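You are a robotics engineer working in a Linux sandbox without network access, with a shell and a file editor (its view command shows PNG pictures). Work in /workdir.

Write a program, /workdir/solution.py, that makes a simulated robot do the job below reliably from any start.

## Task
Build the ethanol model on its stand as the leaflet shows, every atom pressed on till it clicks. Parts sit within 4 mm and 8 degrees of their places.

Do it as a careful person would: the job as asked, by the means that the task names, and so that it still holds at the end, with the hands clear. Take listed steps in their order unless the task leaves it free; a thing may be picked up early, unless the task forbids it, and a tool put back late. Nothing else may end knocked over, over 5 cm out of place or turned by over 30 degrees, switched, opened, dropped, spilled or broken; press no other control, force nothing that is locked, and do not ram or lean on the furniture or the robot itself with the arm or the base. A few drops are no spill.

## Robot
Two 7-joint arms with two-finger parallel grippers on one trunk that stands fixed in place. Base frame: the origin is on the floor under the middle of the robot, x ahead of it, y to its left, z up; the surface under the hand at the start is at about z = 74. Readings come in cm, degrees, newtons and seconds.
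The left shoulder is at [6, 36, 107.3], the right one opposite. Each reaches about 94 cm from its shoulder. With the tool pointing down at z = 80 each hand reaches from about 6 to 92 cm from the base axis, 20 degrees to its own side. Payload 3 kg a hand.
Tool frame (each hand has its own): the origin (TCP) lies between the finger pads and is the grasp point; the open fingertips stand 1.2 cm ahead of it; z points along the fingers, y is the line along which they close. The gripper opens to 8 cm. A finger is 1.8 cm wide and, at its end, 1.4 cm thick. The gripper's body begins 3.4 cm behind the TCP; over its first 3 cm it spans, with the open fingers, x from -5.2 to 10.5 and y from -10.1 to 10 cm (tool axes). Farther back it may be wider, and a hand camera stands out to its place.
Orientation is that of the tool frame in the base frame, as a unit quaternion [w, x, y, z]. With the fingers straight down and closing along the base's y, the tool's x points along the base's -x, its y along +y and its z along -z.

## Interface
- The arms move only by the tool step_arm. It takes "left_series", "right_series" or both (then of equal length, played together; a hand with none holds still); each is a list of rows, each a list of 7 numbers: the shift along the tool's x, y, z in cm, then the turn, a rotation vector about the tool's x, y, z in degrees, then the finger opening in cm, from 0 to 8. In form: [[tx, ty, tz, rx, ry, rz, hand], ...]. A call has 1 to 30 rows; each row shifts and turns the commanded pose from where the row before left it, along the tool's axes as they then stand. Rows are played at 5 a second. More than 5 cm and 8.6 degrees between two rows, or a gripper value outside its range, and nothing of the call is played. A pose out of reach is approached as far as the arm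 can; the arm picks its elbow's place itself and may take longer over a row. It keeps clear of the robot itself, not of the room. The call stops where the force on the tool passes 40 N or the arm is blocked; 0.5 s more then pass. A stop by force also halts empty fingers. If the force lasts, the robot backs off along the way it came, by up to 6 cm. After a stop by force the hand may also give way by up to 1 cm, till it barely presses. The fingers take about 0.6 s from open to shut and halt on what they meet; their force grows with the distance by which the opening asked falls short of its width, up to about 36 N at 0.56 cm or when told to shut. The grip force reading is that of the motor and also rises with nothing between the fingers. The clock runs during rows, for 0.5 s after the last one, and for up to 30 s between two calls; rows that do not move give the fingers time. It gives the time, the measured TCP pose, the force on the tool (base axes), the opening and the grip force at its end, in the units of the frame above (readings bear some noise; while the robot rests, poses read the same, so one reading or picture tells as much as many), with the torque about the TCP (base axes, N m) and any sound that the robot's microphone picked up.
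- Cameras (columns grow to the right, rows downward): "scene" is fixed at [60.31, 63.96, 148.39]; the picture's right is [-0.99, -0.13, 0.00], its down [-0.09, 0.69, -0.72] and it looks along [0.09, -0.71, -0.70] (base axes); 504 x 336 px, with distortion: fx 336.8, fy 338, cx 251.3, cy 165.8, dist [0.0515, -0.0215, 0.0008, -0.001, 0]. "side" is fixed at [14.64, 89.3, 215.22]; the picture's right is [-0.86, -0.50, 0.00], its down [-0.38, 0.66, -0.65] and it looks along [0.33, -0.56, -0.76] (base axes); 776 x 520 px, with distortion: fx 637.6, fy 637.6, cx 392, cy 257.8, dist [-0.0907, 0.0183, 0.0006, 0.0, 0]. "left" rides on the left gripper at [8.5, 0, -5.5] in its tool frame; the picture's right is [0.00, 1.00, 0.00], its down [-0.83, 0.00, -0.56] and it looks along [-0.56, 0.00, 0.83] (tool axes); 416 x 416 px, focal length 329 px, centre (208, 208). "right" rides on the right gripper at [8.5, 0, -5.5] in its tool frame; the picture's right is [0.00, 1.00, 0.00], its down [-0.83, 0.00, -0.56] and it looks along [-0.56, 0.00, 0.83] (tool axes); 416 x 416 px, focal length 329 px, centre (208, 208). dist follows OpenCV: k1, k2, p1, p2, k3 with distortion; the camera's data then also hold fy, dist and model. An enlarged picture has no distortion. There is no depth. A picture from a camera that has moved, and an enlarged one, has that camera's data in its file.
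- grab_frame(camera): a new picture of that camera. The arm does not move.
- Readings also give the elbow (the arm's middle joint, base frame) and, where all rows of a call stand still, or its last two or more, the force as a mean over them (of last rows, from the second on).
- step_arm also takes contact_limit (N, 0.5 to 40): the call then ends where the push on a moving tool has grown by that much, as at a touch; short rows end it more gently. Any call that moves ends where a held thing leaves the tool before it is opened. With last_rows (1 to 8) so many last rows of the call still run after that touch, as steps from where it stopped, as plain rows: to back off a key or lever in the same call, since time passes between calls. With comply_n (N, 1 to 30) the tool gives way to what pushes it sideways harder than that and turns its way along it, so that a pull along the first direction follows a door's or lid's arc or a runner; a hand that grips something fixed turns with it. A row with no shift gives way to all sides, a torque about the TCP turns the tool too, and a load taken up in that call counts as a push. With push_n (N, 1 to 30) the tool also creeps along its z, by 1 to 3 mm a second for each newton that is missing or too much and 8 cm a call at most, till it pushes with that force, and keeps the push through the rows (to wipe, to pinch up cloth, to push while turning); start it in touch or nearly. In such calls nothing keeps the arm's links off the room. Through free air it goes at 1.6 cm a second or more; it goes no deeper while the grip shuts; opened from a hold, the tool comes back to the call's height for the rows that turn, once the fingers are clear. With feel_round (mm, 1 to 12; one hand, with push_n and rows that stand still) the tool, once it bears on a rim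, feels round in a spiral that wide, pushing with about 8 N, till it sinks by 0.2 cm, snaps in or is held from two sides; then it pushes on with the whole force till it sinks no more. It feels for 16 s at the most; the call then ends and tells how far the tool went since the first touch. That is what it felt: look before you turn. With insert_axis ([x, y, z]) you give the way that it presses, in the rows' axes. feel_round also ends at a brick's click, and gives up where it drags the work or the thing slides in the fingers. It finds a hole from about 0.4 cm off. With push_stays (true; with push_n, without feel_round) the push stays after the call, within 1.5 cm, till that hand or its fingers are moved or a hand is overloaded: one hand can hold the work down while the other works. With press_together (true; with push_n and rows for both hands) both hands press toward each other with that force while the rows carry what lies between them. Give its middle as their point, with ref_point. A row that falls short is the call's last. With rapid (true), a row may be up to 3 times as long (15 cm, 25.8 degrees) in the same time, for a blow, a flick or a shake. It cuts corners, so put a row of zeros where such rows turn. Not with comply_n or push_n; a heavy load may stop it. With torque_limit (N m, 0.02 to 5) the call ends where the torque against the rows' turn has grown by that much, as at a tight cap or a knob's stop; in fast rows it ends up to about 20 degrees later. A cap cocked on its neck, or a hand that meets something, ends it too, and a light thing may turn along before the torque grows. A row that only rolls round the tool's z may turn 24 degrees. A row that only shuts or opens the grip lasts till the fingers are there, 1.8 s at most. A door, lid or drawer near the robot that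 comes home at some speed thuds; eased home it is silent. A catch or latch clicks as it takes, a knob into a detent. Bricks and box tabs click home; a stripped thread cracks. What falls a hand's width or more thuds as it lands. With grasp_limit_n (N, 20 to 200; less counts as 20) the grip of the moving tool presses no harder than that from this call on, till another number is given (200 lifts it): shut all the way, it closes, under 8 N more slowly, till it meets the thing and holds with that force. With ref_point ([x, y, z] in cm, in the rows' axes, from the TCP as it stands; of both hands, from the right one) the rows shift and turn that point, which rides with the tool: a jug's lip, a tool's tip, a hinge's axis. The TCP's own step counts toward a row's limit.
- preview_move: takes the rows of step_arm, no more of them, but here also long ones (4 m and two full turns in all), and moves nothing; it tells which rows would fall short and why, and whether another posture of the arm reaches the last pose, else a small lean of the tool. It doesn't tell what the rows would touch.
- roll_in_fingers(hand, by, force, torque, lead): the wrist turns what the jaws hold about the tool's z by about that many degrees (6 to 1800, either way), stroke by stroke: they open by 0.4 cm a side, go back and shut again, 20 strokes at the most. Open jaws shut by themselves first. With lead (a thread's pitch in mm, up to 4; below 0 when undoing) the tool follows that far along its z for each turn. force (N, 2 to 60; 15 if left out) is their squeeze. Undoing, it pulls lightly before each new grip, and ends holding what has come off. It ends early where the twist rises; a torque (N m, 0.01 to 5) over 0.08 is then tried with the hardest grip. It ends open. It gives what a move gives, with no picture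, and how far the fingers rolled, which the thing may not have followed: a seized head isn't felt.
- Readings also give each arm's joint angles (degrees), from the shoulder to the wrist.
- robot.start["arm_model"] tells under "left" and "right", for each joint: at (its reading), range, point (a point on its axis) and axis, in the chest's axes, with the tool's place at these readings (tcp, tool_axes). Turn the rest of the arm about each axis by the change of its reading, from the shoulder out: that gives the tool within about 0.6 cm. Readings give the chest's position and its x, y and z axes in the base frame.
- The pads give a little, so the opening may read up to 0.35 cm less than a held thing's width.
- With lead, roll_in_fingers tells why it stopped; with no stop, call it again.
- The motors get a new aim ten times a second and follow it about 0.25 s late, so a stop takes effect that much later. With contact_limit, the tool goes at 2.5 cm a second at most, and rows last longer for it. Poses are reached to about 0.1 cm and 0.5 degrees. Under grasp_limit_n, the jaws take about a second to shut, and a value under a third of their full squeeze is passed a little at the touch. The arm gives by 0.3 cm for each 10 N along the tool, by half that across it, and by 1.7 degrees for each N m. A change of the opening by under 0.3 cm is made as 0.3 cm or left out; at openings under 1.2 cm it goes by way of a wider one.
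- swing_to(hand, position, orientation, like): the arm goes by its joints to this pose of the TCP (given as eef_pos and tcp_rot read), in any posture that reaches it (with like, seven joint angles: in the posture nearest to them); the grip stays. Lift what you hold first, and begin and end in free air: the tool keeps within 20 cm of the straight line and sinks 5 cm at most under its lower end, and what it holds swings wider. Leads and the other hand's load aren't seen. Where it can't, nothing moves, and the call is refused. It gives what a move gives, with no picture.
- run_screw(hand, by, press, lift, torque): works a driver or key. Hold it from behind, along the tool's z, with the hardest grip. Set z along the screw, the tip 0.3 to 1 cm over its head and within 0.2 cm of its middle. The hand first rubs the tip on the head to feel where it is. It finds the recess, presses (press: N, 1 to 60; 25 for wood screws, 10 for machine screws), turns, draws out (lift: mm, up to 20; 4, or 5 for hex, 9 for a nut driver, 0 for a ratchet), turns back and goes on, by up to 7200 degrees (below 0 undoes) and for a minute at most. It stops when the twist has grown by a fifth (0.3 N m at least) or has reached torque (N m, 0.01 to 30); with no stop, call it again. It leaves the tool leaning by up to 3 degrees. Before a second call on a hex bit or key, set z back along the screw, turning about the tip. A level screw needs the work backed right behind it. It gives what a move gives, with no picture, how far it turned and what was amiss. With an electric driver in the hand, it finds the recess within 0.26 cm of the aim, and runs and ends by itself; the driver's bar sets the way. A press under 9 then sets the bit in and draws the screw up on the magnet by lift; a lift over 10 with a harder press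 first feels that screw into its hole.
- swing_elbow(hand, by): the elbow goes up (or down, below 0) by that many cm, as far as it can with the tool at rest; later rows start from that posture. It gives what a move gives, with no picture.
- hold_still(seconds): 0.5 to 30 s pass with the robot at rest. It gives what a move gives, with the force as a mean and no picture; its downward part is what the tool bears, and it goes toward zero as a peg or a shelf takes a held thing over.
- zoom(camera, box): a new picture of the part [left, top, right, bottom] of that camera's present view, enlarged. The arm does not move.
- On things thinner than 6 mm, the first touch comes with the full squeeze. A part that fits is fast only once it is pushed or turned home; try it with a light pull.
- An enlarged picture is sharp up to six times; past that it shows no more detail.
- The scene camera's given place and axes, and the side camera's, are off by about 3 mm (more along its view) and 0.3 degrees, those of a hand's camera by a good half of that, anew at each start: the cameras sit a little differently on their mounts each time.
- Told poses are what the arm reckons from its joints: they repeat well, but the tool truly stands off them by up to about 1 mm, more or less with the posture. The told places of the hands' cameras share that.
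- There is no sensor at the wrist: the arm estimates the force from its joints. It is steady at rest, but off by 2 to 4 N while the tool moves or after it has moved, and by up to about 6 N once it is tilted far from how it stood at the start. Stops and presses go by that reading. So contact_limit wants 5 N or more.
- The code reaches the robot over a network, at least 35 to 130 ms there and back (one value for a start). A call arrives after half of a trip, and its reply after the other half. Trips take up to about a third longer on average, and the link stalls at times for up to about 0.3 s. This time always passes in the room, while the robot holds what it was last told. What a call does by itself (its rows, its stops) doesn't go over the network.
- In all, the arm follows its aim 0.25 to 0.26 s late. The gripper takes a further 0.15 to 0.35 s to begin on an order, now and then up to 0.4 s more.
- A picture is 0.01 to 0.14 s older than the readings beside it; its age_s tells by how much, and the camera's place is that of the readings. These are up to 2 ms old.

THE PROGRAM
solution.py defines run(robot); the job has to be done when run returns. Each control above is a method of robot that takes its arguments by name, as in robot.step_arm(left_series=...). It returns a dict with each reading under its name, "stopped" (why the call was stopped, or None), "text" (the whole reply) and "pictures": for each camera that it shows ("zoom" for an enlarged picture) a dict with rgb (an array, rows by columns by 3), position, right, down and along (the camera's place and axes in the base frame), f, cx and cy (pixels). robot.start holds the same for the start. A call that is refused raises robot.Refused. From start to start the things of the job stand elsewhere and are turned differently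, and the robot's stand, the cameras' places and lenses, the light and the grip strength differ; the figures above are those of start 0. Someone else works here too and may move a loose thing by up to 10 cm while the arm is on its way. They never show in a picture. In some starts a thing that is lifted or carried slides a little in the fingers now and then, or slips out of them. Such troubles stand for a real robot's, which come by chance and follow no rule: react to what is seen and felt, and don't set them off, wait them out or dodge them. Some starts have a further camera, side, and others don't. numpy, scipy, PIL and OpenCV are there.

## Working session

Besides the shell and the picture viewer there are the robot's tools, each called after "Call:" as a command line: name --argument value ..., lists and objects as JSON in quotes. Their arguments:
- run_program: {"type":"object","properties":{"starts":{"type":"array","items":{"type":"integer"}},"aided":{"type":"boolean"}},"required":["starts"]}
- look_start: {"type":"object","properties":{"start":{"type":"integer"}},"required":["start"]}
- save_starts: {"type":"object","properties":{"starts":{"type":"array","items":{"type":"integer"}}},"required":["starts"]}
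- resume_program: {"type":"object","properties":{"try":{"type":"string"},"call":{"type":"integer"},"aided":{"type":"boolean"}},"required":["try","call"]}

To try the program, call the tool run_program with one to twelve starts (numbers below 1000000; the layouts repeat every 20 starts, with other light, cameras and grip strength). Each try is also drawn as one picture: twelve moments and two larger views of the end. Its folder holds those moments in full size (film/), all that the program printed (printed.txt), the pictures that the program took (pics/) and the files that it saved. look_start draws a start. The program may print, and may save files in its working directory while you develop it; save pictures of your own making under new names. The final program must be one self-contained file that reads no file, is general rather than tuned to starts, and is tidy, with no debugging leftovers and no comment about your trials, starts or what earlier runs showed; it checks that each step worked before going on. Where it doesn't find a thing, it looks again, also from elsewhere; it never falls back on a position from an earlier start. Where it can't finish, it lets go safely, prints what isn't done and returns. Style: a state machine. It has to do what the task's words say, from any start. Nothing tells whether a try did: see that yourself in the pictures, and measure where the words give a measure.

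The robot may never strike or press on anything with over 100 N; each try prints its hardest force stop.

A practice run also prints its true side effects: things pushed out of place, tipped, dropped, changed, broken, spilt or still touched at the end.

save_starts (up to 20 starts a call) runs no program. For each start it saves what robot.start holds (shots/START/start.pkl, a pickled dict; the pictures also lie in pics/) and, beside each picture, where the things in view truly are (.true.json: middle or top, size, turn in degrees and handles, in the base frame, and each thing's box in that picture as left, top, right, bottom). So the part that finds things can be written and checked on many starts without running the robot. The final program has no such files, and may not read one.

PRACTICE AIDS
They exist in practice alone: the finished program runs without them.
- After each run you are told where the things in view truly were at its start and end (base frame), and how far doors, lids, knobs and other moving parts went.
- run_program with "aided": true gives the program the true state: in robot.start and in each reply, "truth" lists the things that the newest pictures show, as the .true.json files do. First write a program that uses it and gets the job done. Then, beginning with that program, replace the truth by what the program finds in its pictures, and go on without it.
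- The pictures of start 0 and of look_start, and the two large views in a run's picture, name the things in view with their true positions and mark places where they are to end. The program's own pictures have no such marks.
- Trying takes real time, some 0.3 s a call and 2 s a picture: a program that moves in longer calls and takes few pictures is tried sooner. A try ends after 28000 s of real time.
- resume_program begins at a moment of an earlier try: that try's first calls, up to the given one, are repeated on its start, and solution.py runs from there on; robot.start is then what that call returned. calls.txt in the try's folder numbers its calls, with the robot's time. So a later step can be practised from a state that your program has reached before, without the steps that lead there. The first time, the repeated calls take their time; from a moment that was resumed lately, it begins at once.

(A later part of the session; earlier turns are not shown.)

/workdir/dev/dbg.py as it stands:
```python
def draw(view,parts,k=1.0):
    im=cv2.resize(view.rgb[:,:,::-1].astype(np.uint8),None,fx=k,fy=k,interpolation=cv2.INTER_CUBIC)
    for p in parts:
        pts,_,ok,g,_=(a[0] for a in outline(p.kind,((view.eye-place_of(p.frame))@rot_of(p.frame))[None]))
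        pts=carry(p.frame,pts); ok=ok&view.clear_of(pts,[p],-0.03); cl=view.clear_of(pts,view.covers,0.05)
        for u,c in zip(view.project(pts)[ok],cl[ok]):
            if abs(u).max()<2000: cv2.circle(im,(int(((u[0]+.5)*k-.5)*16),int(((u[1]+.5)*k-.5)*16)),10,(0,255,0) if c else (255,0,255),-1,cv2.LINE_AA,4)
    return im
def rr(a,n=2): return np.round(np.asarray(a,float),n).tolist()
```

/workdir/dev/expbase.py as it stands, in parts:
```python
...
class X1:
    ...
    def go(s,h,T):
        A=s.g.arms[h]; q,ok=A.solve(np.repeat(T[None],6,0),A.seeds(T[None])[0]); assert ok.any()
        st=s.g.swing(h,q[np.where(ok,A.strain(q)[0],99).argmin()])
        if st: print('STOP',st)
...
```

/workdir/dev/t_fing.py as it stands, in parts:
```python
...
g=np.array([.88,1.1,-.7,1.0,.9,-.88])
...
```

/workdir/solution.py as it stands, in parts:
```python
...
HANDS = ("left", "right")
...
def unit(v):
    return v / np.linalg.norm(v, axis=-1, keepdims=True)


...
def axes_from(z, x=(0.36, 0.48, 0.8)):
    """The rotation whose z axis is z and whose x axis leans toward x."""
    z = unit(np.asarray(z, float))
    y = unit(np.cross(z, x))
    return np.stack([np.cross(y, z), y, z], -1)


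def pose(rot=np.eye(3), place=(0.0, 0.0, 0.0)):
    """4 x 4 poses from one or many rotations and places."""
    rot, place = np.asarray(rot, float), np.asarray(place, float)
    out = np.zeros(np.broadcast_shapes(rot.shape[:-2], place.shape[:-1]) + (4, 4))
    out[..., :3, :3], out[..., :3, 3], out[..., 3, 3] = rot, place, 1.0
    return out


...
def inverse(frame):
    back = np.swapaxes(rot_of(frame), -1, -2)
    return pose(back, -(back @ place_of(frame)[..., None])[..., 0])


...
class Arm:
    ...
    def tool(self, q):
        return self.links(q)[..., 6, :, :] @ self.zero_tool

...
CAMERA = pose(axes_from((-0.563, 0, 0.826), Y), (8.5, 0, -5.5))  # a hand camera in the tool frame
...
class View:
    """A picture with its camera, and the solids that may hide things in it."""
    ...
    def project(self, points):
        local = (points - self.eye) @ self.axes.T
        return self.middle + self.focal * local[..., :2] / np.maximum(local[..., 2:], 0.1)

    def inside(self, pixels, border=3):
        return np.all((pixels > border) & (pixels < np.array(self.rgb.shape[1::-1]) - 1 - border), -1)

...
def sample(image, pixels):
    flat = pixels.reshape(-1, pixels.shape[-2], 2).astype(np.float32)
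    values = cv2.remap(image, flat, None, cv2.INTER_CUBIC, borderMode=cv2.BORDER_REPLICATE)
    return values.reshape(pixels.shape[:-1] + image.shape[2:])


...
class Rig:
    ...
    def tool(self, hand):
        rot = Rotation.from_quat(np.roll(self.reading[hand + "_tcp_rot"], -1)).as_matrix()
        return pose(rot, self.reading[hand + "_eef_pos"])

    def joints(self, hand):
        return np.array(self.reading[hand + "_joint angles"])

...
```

```bash
cd /workdir
cat > dev/exp3.py <<'EOF'
def aimed(eye,point):
    along=unit(np.array(point,float)-eye)
    return pose(axes_from(along,np.cross(Z,along)),eye)@inverse(CAMERA)
def run(robot):
    x=X1(robot); g=x.g; out=[]; S=np.array([55.,-12,74])
    for k in range(2):
        vs=[]
        for h,sg in (('left',1),('right',-1)):
            x.go(h,aimed(np.array([max(24,S[0]-34),30*sg,128.]),[S[0]-2,S[1]+16*sg,74]))
        for h in HANDS:
            p=robot.grab_frame(camera=h)['pictures'][h]; out.append((p,g.tool(h),g.joints(h))); vs.append(View(p))
        G=np.stack(np.meshgrid(np.arange(20,100,.5),np.arange(-60,40,.5),[75.25],indexing='ij'),-1)[:,:,0]
        best=0
        for v in vs:
            o=sample(v.rgb,v.project(G)); o=o/np.median(o.reshape(-1,3),0); m=((o[...,2]>1.3*o[...,0])&v.inside(v.project(G))).astype(np.float32)
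            kk=cv2.getStructuringElement(cv2.MORPH_ELLIPSE,(23,23)).astype(np.float32); c=cv2.filter2D(m,-1,kk/kk.sum())
            if c.max()>best: best=c.max(); S=G[np.unravel_index(c.argmax(),c.shape)]
    print(rr(S),round(float(best),2))
    pickle.dump((out,S,g.reading.get('truth')),open('survey.pkl','wb'))
EOF
cat src/*.py dev/dbg.py dev/expbase.py dev/exp3.py > solution.py; grep -ho '"name": "leaflet"[^}]*' shots/*/pics/*.true.json | cut -c19-150 | sort -u;  grep -ho '"name": "weight tray"[^}]*' shots/*/pics/*.true.json | cut -c24-100 | sort | uniq -c; grep -ho '"name": "lab balance"[^}]*' shots/*/pics/*.true.json | head -1
```

```text
 "centre": [70.7, -7.2, 87.3], "size": [42.0, 19.3, 26.5], "yaw": -98.0, "tilt": 0, "foot_top_z": [74.0, 100.5], "box": [0, 72, 202,
 "centre": [70.7, -7.2, 87.3], "size": [42.0, 19.3, 26.5], "yaw": -98.0, "tilt": 0, "foot_top_z": [74.0, 100.5], "box": [140, 100, 4
 "centre": [70.7, -7.2, 87.3], "size": [42.0, 19.3, 26.5], "yaw": -98.0, "tilt": 0, "foot_top_z": [74.0, 100.5], "box": [207, 191, 3
 "centre": [70.7, -7.2, 87.3], "size": [42.0, 19.3, 26.5], "yaw": -98.0, "tilt": 0, "foot_top_z": [74.0, 100.5], "box": [76, 1, 273,
 "centre": [71.0, 2.3, 87.3], "size": [42.0, 19.3, 26.5], "yaw": -81.0, "tilt": 0, "foot_top_z": [74.0, 100.5], "box": [0, 92, 316, 
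 "centre": [71.0, 2.3, 87.3], "size": [42.0, 19.3, 26.5], "yaw": -81.0, "tilt": 0, "foot_top_z": [74.0, 100.5], "box": [208, 153, 30
 "centre": [71.0, 2.3, 87.3], "size": [42.0, 19.3, 26.5], "yaw": -81.0, "tilt": 0, "foot_top_z": [74.0, 100.5], "box": [321, 157, 41
 "centre": [71.0, 2.3, 87.3], "size": [42.0, 19.3, 26.5], "yaw": -81.0, "tilt": 0, "foot_top_z": [74.0, 100.5], "box": [35, 34, 219,
 "centre": [74.6, -19.8, 87.3], "size": [42.0, 19.3, 26.5], "yaw": -82.0, "tilt": 0, "foot_top_z": [74.0, 100.5], "box": [0, 83, 100
 "centre": [74.6, -19.8, 87.3], "size": [42.0, 19.3, 26.5], "yaw": -82.0, "tilt": 0, "foot_top_z": [74.0, 100.5], "box": [256, -13, 
 "centre": [74.6, -19.8, 87.3], "size": [42.0, 19.3, 26.5], "yaw": -82.0, "tilt": 0, "foot_top_z": [74.0, 100.5], "box": [73, 118, 4
 "centre": [74.6, -19.8, 87.3], "size": [42.0, 19.3, 26.5], "yaw": -82.0, "tilt": 0, "foot_top_z": [74.0, 100.5], "box": [87, 73, 16
 "centre": [74.9, -9.8, 87.3], "size": [42.0, 19.3, 26.5], "yaw": -93.0, "tilt": 0, "foot_top_z": [74.0, 100.5], "box": [0, 244, 265
 "centre": [74.9, -9.8, 87.3], "size": [42.0, 19.3, 26.5], "yaw": -93.0, "tilt": 0, "foot_top_z": [74.0, 100.5], "box": [228, 230, 4
 "centre": [74.9, -9.8, 87.3], "size": [42.0, 19.3, 26.5], "yaw": -93.0, "tilt": 0, "foot_top_z": [74.0, 100.5], "box": [273, 178, 5
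 "centre": [74.9, -9.8, 87.3], "size": [42.0, 19.3, 26.5], "yaw": -93.0, "tilt": 0, "foot_top_z": [74.0, 100.5], "box": [3, 106, 291
 "centre": [75.0, -20.7, 87.3], "size": [42.0, 19.3, 26.5], "yaw": -80.0, "tilt": 0, "foot_top_z": [74.0, 100.5], "box": [0, 47, 109
 "centre": [75.0, -20.7, 87.3], "size": [42.0, 19.3, 26.5], "yaw": -80.0, "tilt": 0, "foot_top_z": [74.0, 100.5], "box": [100, 42, 1
 "centre": [75.0, -20.7, 87.3], "size": [42.0, 19.3, 26.5], "yaw": -80.0, "tilt": 0, "foot_top_z": [74.0, 100.5], "box": [190, 186, 
 "centre": [75.0, -20.7, 87.3], "size": [42.0, 19.3, 26.5], "yaw": -80.0, "tilt": 0, "foot_top_z": [74.0, 100.5], "box": [78, 185, 4
 "centre": [80.7, -14.7, 87.3], "size": [42.0, 19.3, 26.5], "yaw": -81.0, "tilt": 0, "foot_top_z": [74.0, 100.5], "box": [0, 151, 16
 "centre": [80.7, -14.7, 87.3], "size": [42.0, 19.3, 26.5], "yaw": -81.0, "tilt": 0, "foot_top_z": [74.0, 100.5], "box": [184, 176, 
 "centre": [80.7, -14.7, 87.3], "size": [42.0, 19.3, 26.5], "yaw": -81.0, "tilt": 0, "foot_top_z": [74.0, 100.5], "box": [379, -5, 6
 "centre": [80.7, -14.7, 87.3], "size": [42.0, 19.3, 26.5], "yaw": -81.0, "tilt": 0, "foot_top_z": [74.0, 100.5], "box": [46, 163, 2
 "centre": [83.1, -13.3, 87.3], "size": [42.0, 19.3, 26.5], "yaw": -96.0, "tilt": 0, "foot_top_z": [74.0, 100.5], "box": [-5, 43, 19
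 "centre": [83.1, -13.3, 87.3], "size": [42.0, 19.3, 26.5], "yaw": -96.0, "tilt": 0, "foot_top_z": [74.0, 100.5], "box": [0, 165, 14
 "centre": [83.1, -13.3, 87.3], "size": [42.0, 19.3, 26.5], "yaw": -96.0, "tilt": 0, "foot_top_z": [74.0, 100.5], "box": [175, 212, 
 "centre": [83.1, -13.3, 87.3], "size": [42.0, 19.3, 26.5], "yaw": -96.0, "tilt": 0, "foot_top_z": [74.0, 100.5], "box": [227, -12, 
     12 "centre": [48.0, 42.0, 90.7], "size": [16.0, 7.5, 1.4], "yaw": -90.0, "tilt":
      4 "centre": [48.0, 52.0, 90.7], "size": [16.0, 7.5, 1.4], "yaw": -90.0, "tilt":
      4 "centre": [53.0, 42.0, 90.7], "size": [16.0, 7.5, 1.4], "yaw": -90.0, "tilt":
     16 "centre": [53.0, 47.0, 90.7], "size": [16.0, 7.5, 1.4], "yaw": -90.0, "tilt":
      4 "centre": [53.0, 52.0, 90.7], "size": [16.0, 7.5, 1.4], "yaw": -90.0, "tilt":
     12 "centre": [58.0, 52.0, 90.7], "size": [16.0, 7.5, 1.4], "yaw": -90.0, "tilt":
      8 "centre": [68.0, 52.0, 90.7], "size": [16.0, 7.5, 1.4], "yaw": -90.0, "tilt":
      4 "centre": [78.0, 52.0, 90.7], "size": [16.0, 7.5, 1.4], "yaw": -90.0, "tilt":
"name": "lab balance", "centre": [76.0, 55.0, 105.5], "size": [21.0, 33.0, 31.0], "yaw": -90.0, "tilt": 0, "foot_top_z": [90.0, 121.0]
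```

Call:
run_program --starts '[0,1,2,3,4,5,6,7,8,9]' --aided true

```text
start 0: the program ran to its end; ended at 8 s after 8 calls; force stops 0; side effects: none; picture: runs/009_start0/film.png
truly, at the start (base frame, cm): plain carbon atom middle [74.6, -28.4, 78.0], turned -125.0 degrees; pegged carbon atom middle [83.0, -14.0, 75.6], turned -19.0 degrees; oxygen atom middle [79.2, -36.8, 77.0], turned -125.0 degrees; hydrogen atom middle [72.4, 30.1, 76.4], turned -115.0 degrees; hydrogen atom middle [69.8, 24.5, 76.4], turned -115.0 degrees; hydrogen atom middle [67.1, 18.9, 76.4], turned -115.0 degrees; hydrogen atom middle [80.7, 26.2, 76.4], turned -115.0 degrees; hydrogen atom middle [78.1, 20.6, 76.4], turned -115.0 degrees; hydrogen atom middle [75.5, 15.0, 76.4], turned -115.0 degrees; safety spectacles middle [60.3, 55.9, 92.4], turned -100.0 degrees; 20 g calibration weight middle [78.0, 50.0, 91.6], turned -90.0 degrees; weight tray middle [78.0, 52.0, 90.7], turned -90.0 degrees; 50 g calibration weight middle [78.0, 53.2, 92.0], turned -90.0 degrees; hydrogen atom board middle [74.0, 22.5, 75.2], turned -115.0 degrees; 100 g calibration weight middle [78.0, 57.2, 92.3], turned -90.0 degrees; large atom board middle [76.6, -35.0, 75.5], turned -125.0 degrees
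truly, at the end (base frame, cm): plain carbon atom middle [74.6, -28.4, 78.0], turned -125.0 degrees; pegged carbon atom middle [83.0, -14.0, 75.6], turned -19.0 degrees; oxygen atom middle [79.2, -36.8, 77.0], turned -125.0 degrees; hydrogen atom middle [72.4, 30.1, 76.4], turned -115.0 degrees; hydrogen atom middle [69.8, 24.5, 76.4], turned -115.0 degrees; hydrogen atom middle [67.1, 18.9, 76.4], turned -115.0 degrees; hydrogen atom middle [80.7, 26.2, 76.4], turned -115.0 degrees; hydrogen atom middle [78.1, 20.6, 76.4], turned -115.0 degrees; hydrogen atom middle [75.5, 15.0, 76.4], turned -115.0 degrees; safety spectacles middle [60.3, 55.9, 92.4], turned -100.0 degrees
[73.5, -7.5, 75.25] 0.88

start 1: the program ran to its end; ended at 7 s after 8 calls; force stops 0; side effects: none; picture: runs/009_start1/film.png
truly, at the start (base frame, cm): plain carbon atom middle [41.3, -45.4, 78.0], turned -68.0 degrees; pegged carbon atom middle [35.0, -59.2, 75.6], turned 51.0 degrees; oxygen atom middle [50.9, -46.0, 77.0], turned -68.0 degrees; hydrogen atom middle [52.3, 20.6, 76.4], turned -116.0 degrees; hydrogen atom middle [49.6, 15.0, 76.4], turned -116.0 degrees; hydrogen atom middle [46.9, 9.5, 76.4], turned -116.0 degrees; hydrogen atom middle [60.6, 16.6, 76.4], turned -116.0 degrees; hydrogen atom middle [57.9, 11.0, 76.4], turned -116.0 degrees; hydrogen atom middle [55.2, 5.4, 76.4], turned -116.0 degrees; lab balance tare button middle [66.6, 39.0, 96.1], slid to -0.0 (shut 0.0, open 0.2); 20 g calibration weight middle [53.0, 40.0, 91.6], turned -90.0 degrees; lab balance side door middle [78.5, 34.9, 109.2], slid to 0.0 (shut 0.0, open 10.8); weight tray middle [53.0, 42.0, 90.7], turned -90.0 degrees; hydrogen atom board middle [53.8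, 13.0, 75.2], turned -116.0 degrees; 50 g calibration weight middle [53.0, 43.2, 92.0], turned -90.0 degrees; 100 g calibration weight middle [53.0, 47.2, 92.3], turned -90.0 degrees
truly, at the end (base frame, cm): plain carbon atom middle [41.3, -45.4, 78.0], turned -68.0 degrees; pegged carbon atom middle [35.0, -59.2, 75.6], turned 51.0 degrees; oxygen atom middle [50.9, -46.0, 77.0], turned -68.0 degrees; hydrogen atom middle [52.3, 20.6, 76.4], turned -116.0 degrees; hydrogen atom middle [49.6, 15.0, 76.4], turned -116.0 degrees; hydrogen atom middle [46.9, 9.5, 76.4], turned -116.0 degrees; hydrogen atom middle [60.6, 16.6, 76.4], turned -116.0 degrees; hydrogen atom middle [57.9, 11.0, 76.4], turned -116.0 degrees; hydrogen atom middle [55.2, 5.4, 76.4], turned -116.0 degrees; safety spectacles middle [35.2, 45.9, 92.4], turned -100.0 degrees; 20 g calibration weight middle [53.0, 40.0, 91.6], turned -90.0 degrees; 50 g calibration weight middle [53.0, 43.2, 92.0], turned -90.0 degrees; weight tray middle [53.0, 42.0, 90.7], turned -90.0 degrees
truly, parts that move: lab balance tare button slides from 0 (shut) to 2 (open) mm: -0 at the start, -0 to -0 on the way, -0 at the end; lab balance side door slides from 0 (shut) to 108 (open) mm: 0 at the start, 0 to 0 on the way, 0 at the end
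[48.5, -18.0, 75.25] 0.83

start 2: the program ran to its end; ended at 6 s after 8 calls; force stops 0; side effects: none; picture: runs/009_start2/film.png
truly, at the start (base frame, cm): plain carbon atom middle [35.9, -29.5, 78.0], turned -86.0 degrees; pegged carbon atom middle [60.9, -22.4, 75.6], turned 93.0 degrees; oxygen atom middle [44.9, -33.0, 77.0], turned -85.0 degrees; hydrogen atom middle [42.2, 26.1, 76.4], turned -80.0 degrees; hydrogen atom middle [43.3, 20.0, 76.4], turned -80.0 degrees; hydrogen atom middle [44.4, 13.8, 76.4], turned -80.0 degrees; hydrogen atom middle [51.3, 27.7, 76.4], turned -80.0 degrees; hydrogen atom middle [52.4, 21.5, 76.4], turned -80.0 degrees; hydrogen atom middle [53.5, 15.4, 76.4], turned -80.0 degrees; lab balance side door middle [83.5, 44.9, 109.2], slid to 0.0 (shut 0.0, open 10.8); lab balance tare button middle [71.6, 49.0, 96.1], slid to -0.0 (shut 0.0, open 0.2); large atom board middle [41.7, -33.2, 75.5], turned -86.0 degrees; 20 g calibration weight middle [58.0, 50.0, 91.6], turned -90.0 degrees; hydrogen atom board middle [47.9, 20.8, 75.2], turned -80.0 degrees; weight tray middle [58.0, 52.0, 90.7], turned -90.0 degrees; 50 g calibration weight middle [58.0, 53.2, 92.0], turned -90.0 degrees
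truly, at the end (base frame, cm): plain carbon atom middle [35.9, -29.5, 78.0], turned -86.0 degrees; pegged carbon atom middle [60.9, -22.4, 75.6], turned 93.0 degrees; oxygen atom middle [44.9, -33.0, 77.0], turned -85.0 degrees; hydrogen atom middle [42.2, 26.1, 76.4], turned -80.0 degrees; hydrogen atom middle [43.3, 20.0, 76.4], turned -80.0 degrees; hydrogen atom middle [44.4, 13.8, 76.4], turned -80.0 degrees; hydrogen atom middle [51.3, 27.7, 76.4], turned -80.0 degrees; hydrogen atom middle [52.4, 21.5, 76.4], turned -80.0 degrees; hydrogen atom middle [53.5, 15.4, 76.4], turned -80.0 degrees; safety spectacles middle [40.2, 55.9, 92.4], turned -100.0 degrees
truly, parts that move: lab balance side door slides from 0 (shut) to 108 (open) mm: 0 at the start, 0 to 0 on the way, 0 at the end; lab balance tare button slides from 0 (shut) to 2 (open) mm: -0 at the start, -0 to -0 on the way, -0 at the end
[53.5, -8.5, 75.25] 0.87

start 3: the program ran to its end; ended at 6 s after 8 calls; force stops 0; side effects: none; picture: runs/009_start3/film.png
truly, at the start (base frame, cm): plain carbon atom middle [37.7, -35.6, 78.0], turned -53.0 degrees; pegged carbon atom middle [43.1, -14.2, 76.0], turned -25.0 degrees; oxygen atom middle [47.1, -33.7, 77.0], turned -53.0 degrees; hydrogen atom middle [42.5, 26.8, 76.4], turned -117.0 degrees; hydrogen atom middle [39.6, 21.3, 76.4], turned -117.0 degrees; hydrogen atom middle [36.8, 15.8, 76.4], turned -117.0 degrees; hydrogen atom middle [50.7, 22.6, 76.4], turned -117.0 degrees; hydrogen atom middle [47.8, 17.1, 76.4], turned -117.0 degrees; hydrogen atom middle [45.0, 11.6, 76.4], turned -117.0 degrees; lab balance side door middle [73.5, 44.8, 109.2], slid to 0.0 (shut 0.0, open 10.8); leaflet middle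 [70.7, -7.2, 87.3], turned -98.0 degrees; large atom board middle [44.6, -35.7, 75.5], turned -53.0 degrees; lab balance tare button middle [61.7, 49.0, 96.1], slid to -0.0 (shut 0.0, open 0.2); hydrogen atom board middle [43.8, 19.2, 75.2], turned -117.0 degrees; 20 g calibration weight middle [48.0, 50.0, 91.6], turned -90.0 degrees; balance pan middle [73.7, 55.0, 99.3], turned -90.0 degrees
truly, at the end (base frame, cm): plain carbon atom middle [37.7, -35.6, 78.0], turned -53.0 degrees; pegged carbon atom middle [43.1, -14.2, 76.0], turned -25.0 degrees; oxygen atom middle [47.1, -33.7, 77.0], turned -53.0 degrees; hydrogen atom middle [42.5, 26.8, 76.4], turned -117.0 degrees; hydrogen atom middle [39.6, 21.3, 76.4], turned -117.0 degrees; hydrogen atom middle [36.8, 15.8, 76.4], turned -117.0 degrees; hydrogen atom middle [50.7, 22.6, 76.4], turned -117.0 degrees; hydrogen atom middle [47.8, 17.1, 76.4], turned -117.0 degrees; hydrogen atom middle [45.0, 11.6, 76.4], turned -117.0 degrees; safety spectacles middle [30.3, 55.9, 92.4], turned -100.0 degrees; 20 g calibration weight middle [48.0, 50.0, 91.6], turned -90.0 degrees
truly, parts that move: lab balance side door slides from 0 (shut) to 108 (open) mm: 0 at the start, 0 to 0 on the way, 0 at the end; lab balance tare button slides from 0 (shut) to 2 (open) mm: -0 at the start, -0 to -0 on the way, -0 at the end
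[44.0, -8.0, 75.25] 0.82

start 4: the program ran to its end; ended at 6 s after 8 calls; force stops 0; side effects: none; picture: runs/009_start4/film.png
truly, at the start (base frame, cm): plain carbon atom middle [53.2, -27.8, 78.0], turned -87.0 degrees; pegged carbon atom middle [47.7, -45.6, 75.6], turned -88.0 degrees; oxygen atom middle [62.1, -31.5, 77.0], turned -87.0 degrees; hydrogen atom middle [47.4, 21.0, 76.4], turned -82.0 degrees; hydrogen atom middle [48.3, 14.8, 76.4], turned -82.0 degrees; hydrogen atom middle [49.1, 8.7, 76.4], turned -82.0 degrees; hydrogen atom middle [56.5, 22.3, 76.4], turned -82.0 degrees; hydrogen atom middle [57.4, 16.1, 76.4], turned -82.0 degrees; hydrogen atom middle [58.2, 10.0, 76.4], turned -82.0 degrees; lab balance side door middle [83.5, 44.8, 109.2], slid to 0.0 (shut 0.0, open 10.8); 20 g calibration weight middle [58.0, 50.0, 91.6], turned -90.0 degrees; large atom board middle [58.9, -31.7, 75.5], turned -87.0 degrees; weight tray middle [58.0, 52.0, 90.7], turned -90.0 degrees; 50 g calibration weight middle [58.0, 53.2, 92.0], turned -90.0 degrees; lab balance middle [81.0, 55.0, 105.5], turned -90.0 degrees; hydrogen atom board middle [52.9, 15.5, 75.2], turned -82.0 degrees
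truly, at the end (base frame, cm): plain carbon atom middle [53.2, -27.8, 78.0], turned -87.0 degrees; pegged carbon atom middle [47.7, -45.6, 75.6], turned -88.0 degrees; oxygen atom middle [62.1, -31.5, 77.0], turned -87.0 degrees; hydrogen atom middle [47.4, 21.0, 76.4], turned -82.0 degrees; hydrogen atom middle [48.3, 14.8, 76.4], turned -82.0 degrees; hydrogen atom middle [49.1, 8.7, 76.4], turned -82.0 degrees; hydrogen atom middle [56.5, 22.3, 76.4], turned -82.0 degrees; hydrogen atom middle [57.4, 16.1, 76.4], turned -82.0 degrees; hydrogen atom middle [58.2, 10.0, 76.4], turned -82.0 degrees; safety spectacles middle [40.3, 55.9, 92.4], turned -100.0 degrees
truly, parts that move: lab balance side door slides from 0 (shut) to 108 (open) mm: 0 at the start, 0 to 0 on the way, 0 at the end
[53.5, -7.0, 75.25] 0.84

start 5: the program ran to its end; ended at 6 s after 8 calls; force stops 0; side effects: none; picture: runs/009_start5/film.png
truly, at the start (base frame, cm): plain carbon atom middle [40.3, -31.0, 78.0], turned -70.0 degrees; pegged carbon atom middle [32.5, -37.2, 75.6], turned -122.0 degrees; oxygen atom middle [49.9, -32.0, 77.0], turned -70.0 degrees; hydrogen atom middle [32.0, 11.7, 76.4], turned -56.0 degrees; hydrogen atom middle [35.4, 6.6, 76.4], turned -56.0 degrees; hydrogen atom middle [38.9, 1.4, 76.4], turned -56.0 degrees; hydrogen atom middle [39.6, 16.8, 76.4], turned -56.0 degrees; hydrogen atom middle [43.1, 11.7, 76.4], turned -56.0 degrees; hydrogen atom middle [46.5, 6.5, 76.4], turned -56.0 degrees; large atom board middle [46.9, -33.1, 75.5], turned -70.0 degrees; leaflet middle [71.0, 2.3, 87.3], turned -81.0 degrees; lab balance side door middle [73.5, 44.8, 109.2], slid to 0.0 (shut 0.0, open 10.8); lab balance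 tare button middle [61.7, 49.0, 96.1], slid to -0.0 (shut 0.0, open 0.2); hydrogen atom board middle [39.3, 9.2, 75.2], turned -56.0 degrees; 20 g calibration weight middle [48.0, 50.0, 91.6], turned -90.0 degrees; weight tray middle [48.0, 52.0, 90.7], turned -90.0 degrees
truly, at the end (base frame, cm): plain carbon atom middle [40.3, -31.0, 78.0], turned -70.0 degrees; pegged carbon atom middle [32.5, -37.2, 75.6], turned -122.0 degrees; oxygen atom middle [49.9, -32.0, 77.0], turned -70.0 degrees; hydrogen atom middle [32.0, 11.7, 76.4], turned -56.0 degrees; hydrogen atom middle [35.4, 6.6, 76.4], turned -56.0 degrees; hydrogen atom middle [38.9, 1.4, 76.4], turned -56.0 degrees; hydrogen atom middle [39.6, 16.8, 76.4], turned -56.0 degrees; hydrogen atom middle [43.1, 11.7, 76.4], turned -56.0 degrees; hydrogen atom middle [46.5, 6.5, 76.4], turned -56.0 degrees; safety spectacles middle [30.3, 55.9, 92.4], turned -100.0 degrees; 20 g calibration weight middle [48.0, 50.0, 91.6], turned -90.0 degrees
truly, parts that move: lab balance side door slides from 0 (shut) to 108 (open) mm: 0 at the start, 0 to 0 on the way, 0 at the end; lab balance tare button slides from 0 (shut) to 2 (open) mm: -0 at the start, -0 to -0 on the way, -0 at the end
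[43.5, -8.5, 75.25] 0.84

start 6: the program ran to its end; ended at 7 s after 8 calls; force stops 0; side effects: none; picture: runs/009_start6/film.png
truly, at the start (base frame, cm): plain carbon atom middle [38.3, -33.9, 78.0], turned -72.0 degrees; pegged carbon atom middle [60.1, -22.5, 75.6], turned -133.0 degrees; oxygen atom middle [47.8, -35.3, 77.0], turned -72.0 degrees; hydrogen atom middle [48.1, 22.2, 76.4], turned -78.0 degrees; hydrogen atom middle [49.4, 16.2, 76.4], turned -78.0 degrees; hydrogen atom middle [50.7, 10.1, 76.4], turned -78.0 degrees; hydrogen atom middle [57.1, 24.2, 76.4], turned -78.0 degrees; hydrogen atom middle [58.4, 18.1, 76.4], turned -78.0 degrees; hydrogen atom middle [59.7, 12.1, 76.4], turned -78.0 degrees; large atom board middle [44.8, -36.3, 75.5], turned -72.0 degrees; 20 g calibration weight middle [53.0, 45.0, 91.6], turned -90.0 degrees; hydrogen atom board middle [54.0, 17.1, 75.2], turned -78.0 degrees; weight tray middle [53.0, 47.0, 90.7], turned -90.0 degrees; 50 g calibration weight middle [53.0, 48.2, 92.0], turned -90.0 degrees; leaflet middle [80.7, -14.7, 87.3], turned -81.0 degrees; 100 g calibration weight middle [53.0, 52.2, 92.3], turned -90.0 degrees
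truly, at the end (base frame, cm): plain carbon atom middle [38.3, -33.9, 78.0], turned -72.0 degrees; pegged carbon atom middle [60.1, -22.5, 75.6], turned -133.0 degrees; oxygen atom middle [47.8, -35.3, 77.0], turned -72.0 degrees; hydrogen atom middle [48.1, 22.2, 76.4], turned -78.0 degrees; hydrogen atom middle [49.4, 16.2, 76.4], turned -78.0 degrees; hydrogen atom middle [50.7, 10.1, 76.4], turned -78.0 degrees; hydrogen atom middle [57.1, 24.2, 76.4], turned -78.0 degrees; hydrogen atom middle [58.4, 18.1, 76.4], turned -78.0 degrees; hydrogen atom middle [59.7, 12.1, 76.4], turned -78.0 degrees; safety spectacles middle [35.3, 50.9, 92.4], turned -100.0 degrees; 20 g calibration weight middle [53.0, 45.0, 91.6], turned -90.0 degrees
[48.5, -13.5, 75.25] 0.85

start 7: the program ran to its end; ended at 6 s after 8 calls; force stops 0; side effects: none; picture: runs/009_start7/film.png
truly, at the start (base frame, cm): plain carbon atom middle [52.8, -36.5, 78.0], turned -92.0 degrees; pegged carbon atom middle [47.5, -23.8, 75.6], turned 167.0 degrees; oxygen atom middle [61.4, -41.1, 77.0], turned -92.0 degrees; hydrogen atom middle [46.1, 11.5, 76.4], turned -62.0 degrees; hydrogen atom middle [49.0, 6.0, 76.4], turned -62.0 degrees; hydrogen atom middle [51.9, 0.5, 76.4], turned -62.0 degrees; hydrogen atom middle [54.3, 15.8, 76.4], turned -62.0 degrees; hydrogen atom middle [57.1, 10.3, 76.4], turned -62.0 degrees; hydrogen atom middle [60.0, 4.8, 76.4], turned -62.0 degrees; large atom board middle [58.2, -40.9, 75.5], turned -92.0 degrees; hydrogen atom board middle [53.1, 8.2, 75.2], turned -62.0 degrees; 20 g calibration weight middle [53.0, 45.0, 91.6], turned -90.0 degrees; lab balance tare button middle [66.7, 44.0, 96.1], slid to -0.0 (shut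 0.0, open 0.2); lab balance side door middle [78.5, 39.8, 109.2], slid to 0.0 (shut 0.0, open 10.8); weight tray middle [53.0, 47.0, 90.7], turned -90.0 degrees; 50 g calibration weight middle [53.0, 48.2, 92.0], turned -90.0 degrees
truly, at the end (base frame, cm): plain carbon atom middle [52.8, -36.5, 78.0], turned -92.0 degrees; pegged carbon atom middle [47.5, -23.8, 75.6], turned 167.0 degrees; oxygen atom middle [61.4, -41.1, 77.0], turned -92.0 degrees; hydrogen atom middle [46.1, 11.5, 76.4], turned -62.0 degrees; hydrogen atom middle [49.0, 6.0, 76.4], turned -62.0 degrees; hydrogen atom middle [51.9, 0.5, 76.4], turned -62.0 degrees; hydrogen atom middle [54.3, 15.8, 76.4], turned -62.0 degrees; hydrogen atom middle [57.1, 10.3, 76.4], turned -62.0 degrees; hydrogen atom middle [60.0, 4.8, 76.4], turned -62.0 degrees; safety spectacles middle [35.3, 50.9, 92.4], turned -100.0 degrees; 20 g calibration weight middle [53.0, 45.0, 91.6], turned -90.0 degrees
truly, parts that move: lab balance tare button slides from 0 (shut) to 2 (open) mm: -0 at the start, -0 to -0 on the way, -0 at the end; lab balance side door slides from 0 (shut) to 108 (open) mm: 0 at the start, 0 to 0 on the way, 0 at the end
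[49.0, -12.5, 75.25] 0.88

start 8: the program ran to its end; ended at 6 s after 8 calls; force stops 0; side effects: none; picture: runs/009_start8/film.png
truly, at the start (base frame, cm): plain carbon atom middle [34.0, -35.0, 78.0], turned -103.0 degrees; pegged carbon atom middle [56.7, -31.6, 75.6], turned -37.0 degrees; oxygen atom middle [41.4, -41.1, 77.0], turned -103.0 degrees; hydrogen atom middle [39.0, 14.6, 76.4], turned -57.0 degrees; hydrogen atom middle [42.4, 9.4, 76.4], turned -57.0 degrees; hydrogen atom middle [45.7, 4.2, 76.4], turned -57.0 degrees; hydrogen atom middle [46.8, 19.6, 76.4], turned -57.0 degrees; hydrogen atom middle [50.1, 14.4, 76.4], turned -57.0 degrees; hydrogen atom middle [53.4, 9.2, 76.4], turned -57.0 degrees; large atom board middle [38.3, -40.4, 75.5], turned -103.0 degrees; hydrogen atom board middle [46.3, 11.9, 75.2], turned -57.0 degrees; 20 g calibration weight middle [48.0, 40.0, 91.6], turned -90.0 degrees; weight tray middle [48.0, 42.0, 90.7], turned -90.0 degrees; lab balance tare button middle [61.6, 39.0, 96.1], slid to -0.0 (shut 0.0, open 0.2); 50 g calibration weight middle [48.0, 43.2, 92.0], turned -90.0 degrees; leaflet middle [74.9, -9.8, 87.3], turned -93.0 degrees
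truly, at the end (base frame, cm): plain carbon atom middle [34.0, -35.0, 78.0], turned -103.0 degrees; pegged carbon atom middle [56.7, -31.6, 75.6], turned -37.0 degrees; oxygen atom middle [41.4, -41.1, 77.0], turned -103.0 degrees; hydrogen atom middle [39.0, 14.6, 76.4], turned -57.0 degrees; hydrogen atom middle [42.4, 9.4, 76.4], turned -57.0 degrees; hydrogen atom middle [45.7, 4.2, 76.4], turned -57.0 degrees; hydrogen atom middle [46.8, 19.6, 76.4], turned -57.0 degrees; hydrogen atom middle [50.1, 14.4, 76.4], turned -57.0 degrees; hydrogen atom middle [53.4, 9.2, 76.4], turned -57.0 degrees; safety spectacles middle [30.2, 45.9, 92.4], turned -100.0 degrees; 20 g calibration weight middle [48.0, 40.0, 91.6], turned -90.0 degrees; 50 g calibration weight middle [48.0, 43.2, 92.0], turned -90.0 degrees; weight tray middle [48.0, 42.0, 90.7], turned -90.0 degrees; 100 g calibration weight middle [48.0, 47.2, 92.3], turned -90.0 degrees
truly, parts that move: lab balance tare button slides from 0 (shut) to 2 (open) mm: -0 at the start, -0 to -0 on the way, -0 at the end
[43.5, -18.0, 75.25] 0.86

start 9: the program ran to its end; ended at 6 s after 8 calls; force stops 0; side effects: none; picture: runs/009_start9/film.png
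truly, at the start (base frame, cm): plain carbon atom middle [52.7, -35.9, 78.0], turned -112.0 degrees; pegged carbon atom middle [52.7, -22.2, 75.6], turned -17.0 degrees; oxygen atom middle [59.2, -43.1, 77.0], turned -112.0 degrees; hydrogen atom middle [46.2, 20.5, 76.4], turned -68.0 degrees; hydrogen atom middle [48.4, 14.7, 76.4], turned -68.0 degrees; hydrogen atom middle [50.7, 9.0, 76.4], turned -68.0 degrees; hydrogen atom middle [54.7, 23.9, 76.4], turned -68.0 degrees; hydrogen atom middle [57.0, 18.1, 76.4], turned -68.0 degrees; hydrogen atom middle [59.3, 12.3, 76.4], turned -68.0 degrees; lab balance side door middle [78.5, 39.9, 109.2], slid to 0.0 (shut 0.0, open 10.8); lab balance tare button middle [66.6, 44.0, 96.1], slid to -0.0 (shut 0.0, open 0.2); lab balance middle [76.0, 50.0, 105.5], turned -90.0 degrees; weight tray middle [53.0, 47.0, 90.7], turned -90.0 degrees; large atom board middle [56.2, -41.9, 75.5], turned -112.0 degrees; hydrogen atom board middle [52.8, 16.5, 75.2], turned -68.0 degrees
truly, at the end (base frame, cm): plain carbon atom middle [52.7, -35.9, 78.0], turned -112.0 degrees; pegged carbon atom middle [52.7, -22.2, 75.6], turned -17.0 degrees; oxygen atom middle [59.2, -43.1, 77.0], turned -112.0 degrees; hydrogen atom middle [46.2, 20.5, 76.4], turned -68.0 degrees; hydrogen atom middle [48.4, 14.7, 76.4], turned -68.0 degrees; hydrogen atom middle [50.7, 9.0, 76.4], turned -68.0 degrees; hydrogen atom middle [54.7, 23.9, 76.4], turned -68.0 degrees; hydrogen atom middle [57.0, 18.1, 76.4], turned -68.0 degrees; hydrogen atom middle [59.3, 12.3, 76.4], turned -68.0 degrees; safety spectacles middle [35.2, 50.9, 92.4], turned -100.0 degrees
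truly, parts that move: lab balance side door slides from 0 (shut) to 108 (open) mm: 0 at the start, 0 to 0 on the way, 0 at the end; lab balance tare button slides from 0 (shut) to 2 (open) mm: -0 at the start, -0 to -0 on the way, -0 at the end
[48.5, -12.0, 75.25] 0.88
```

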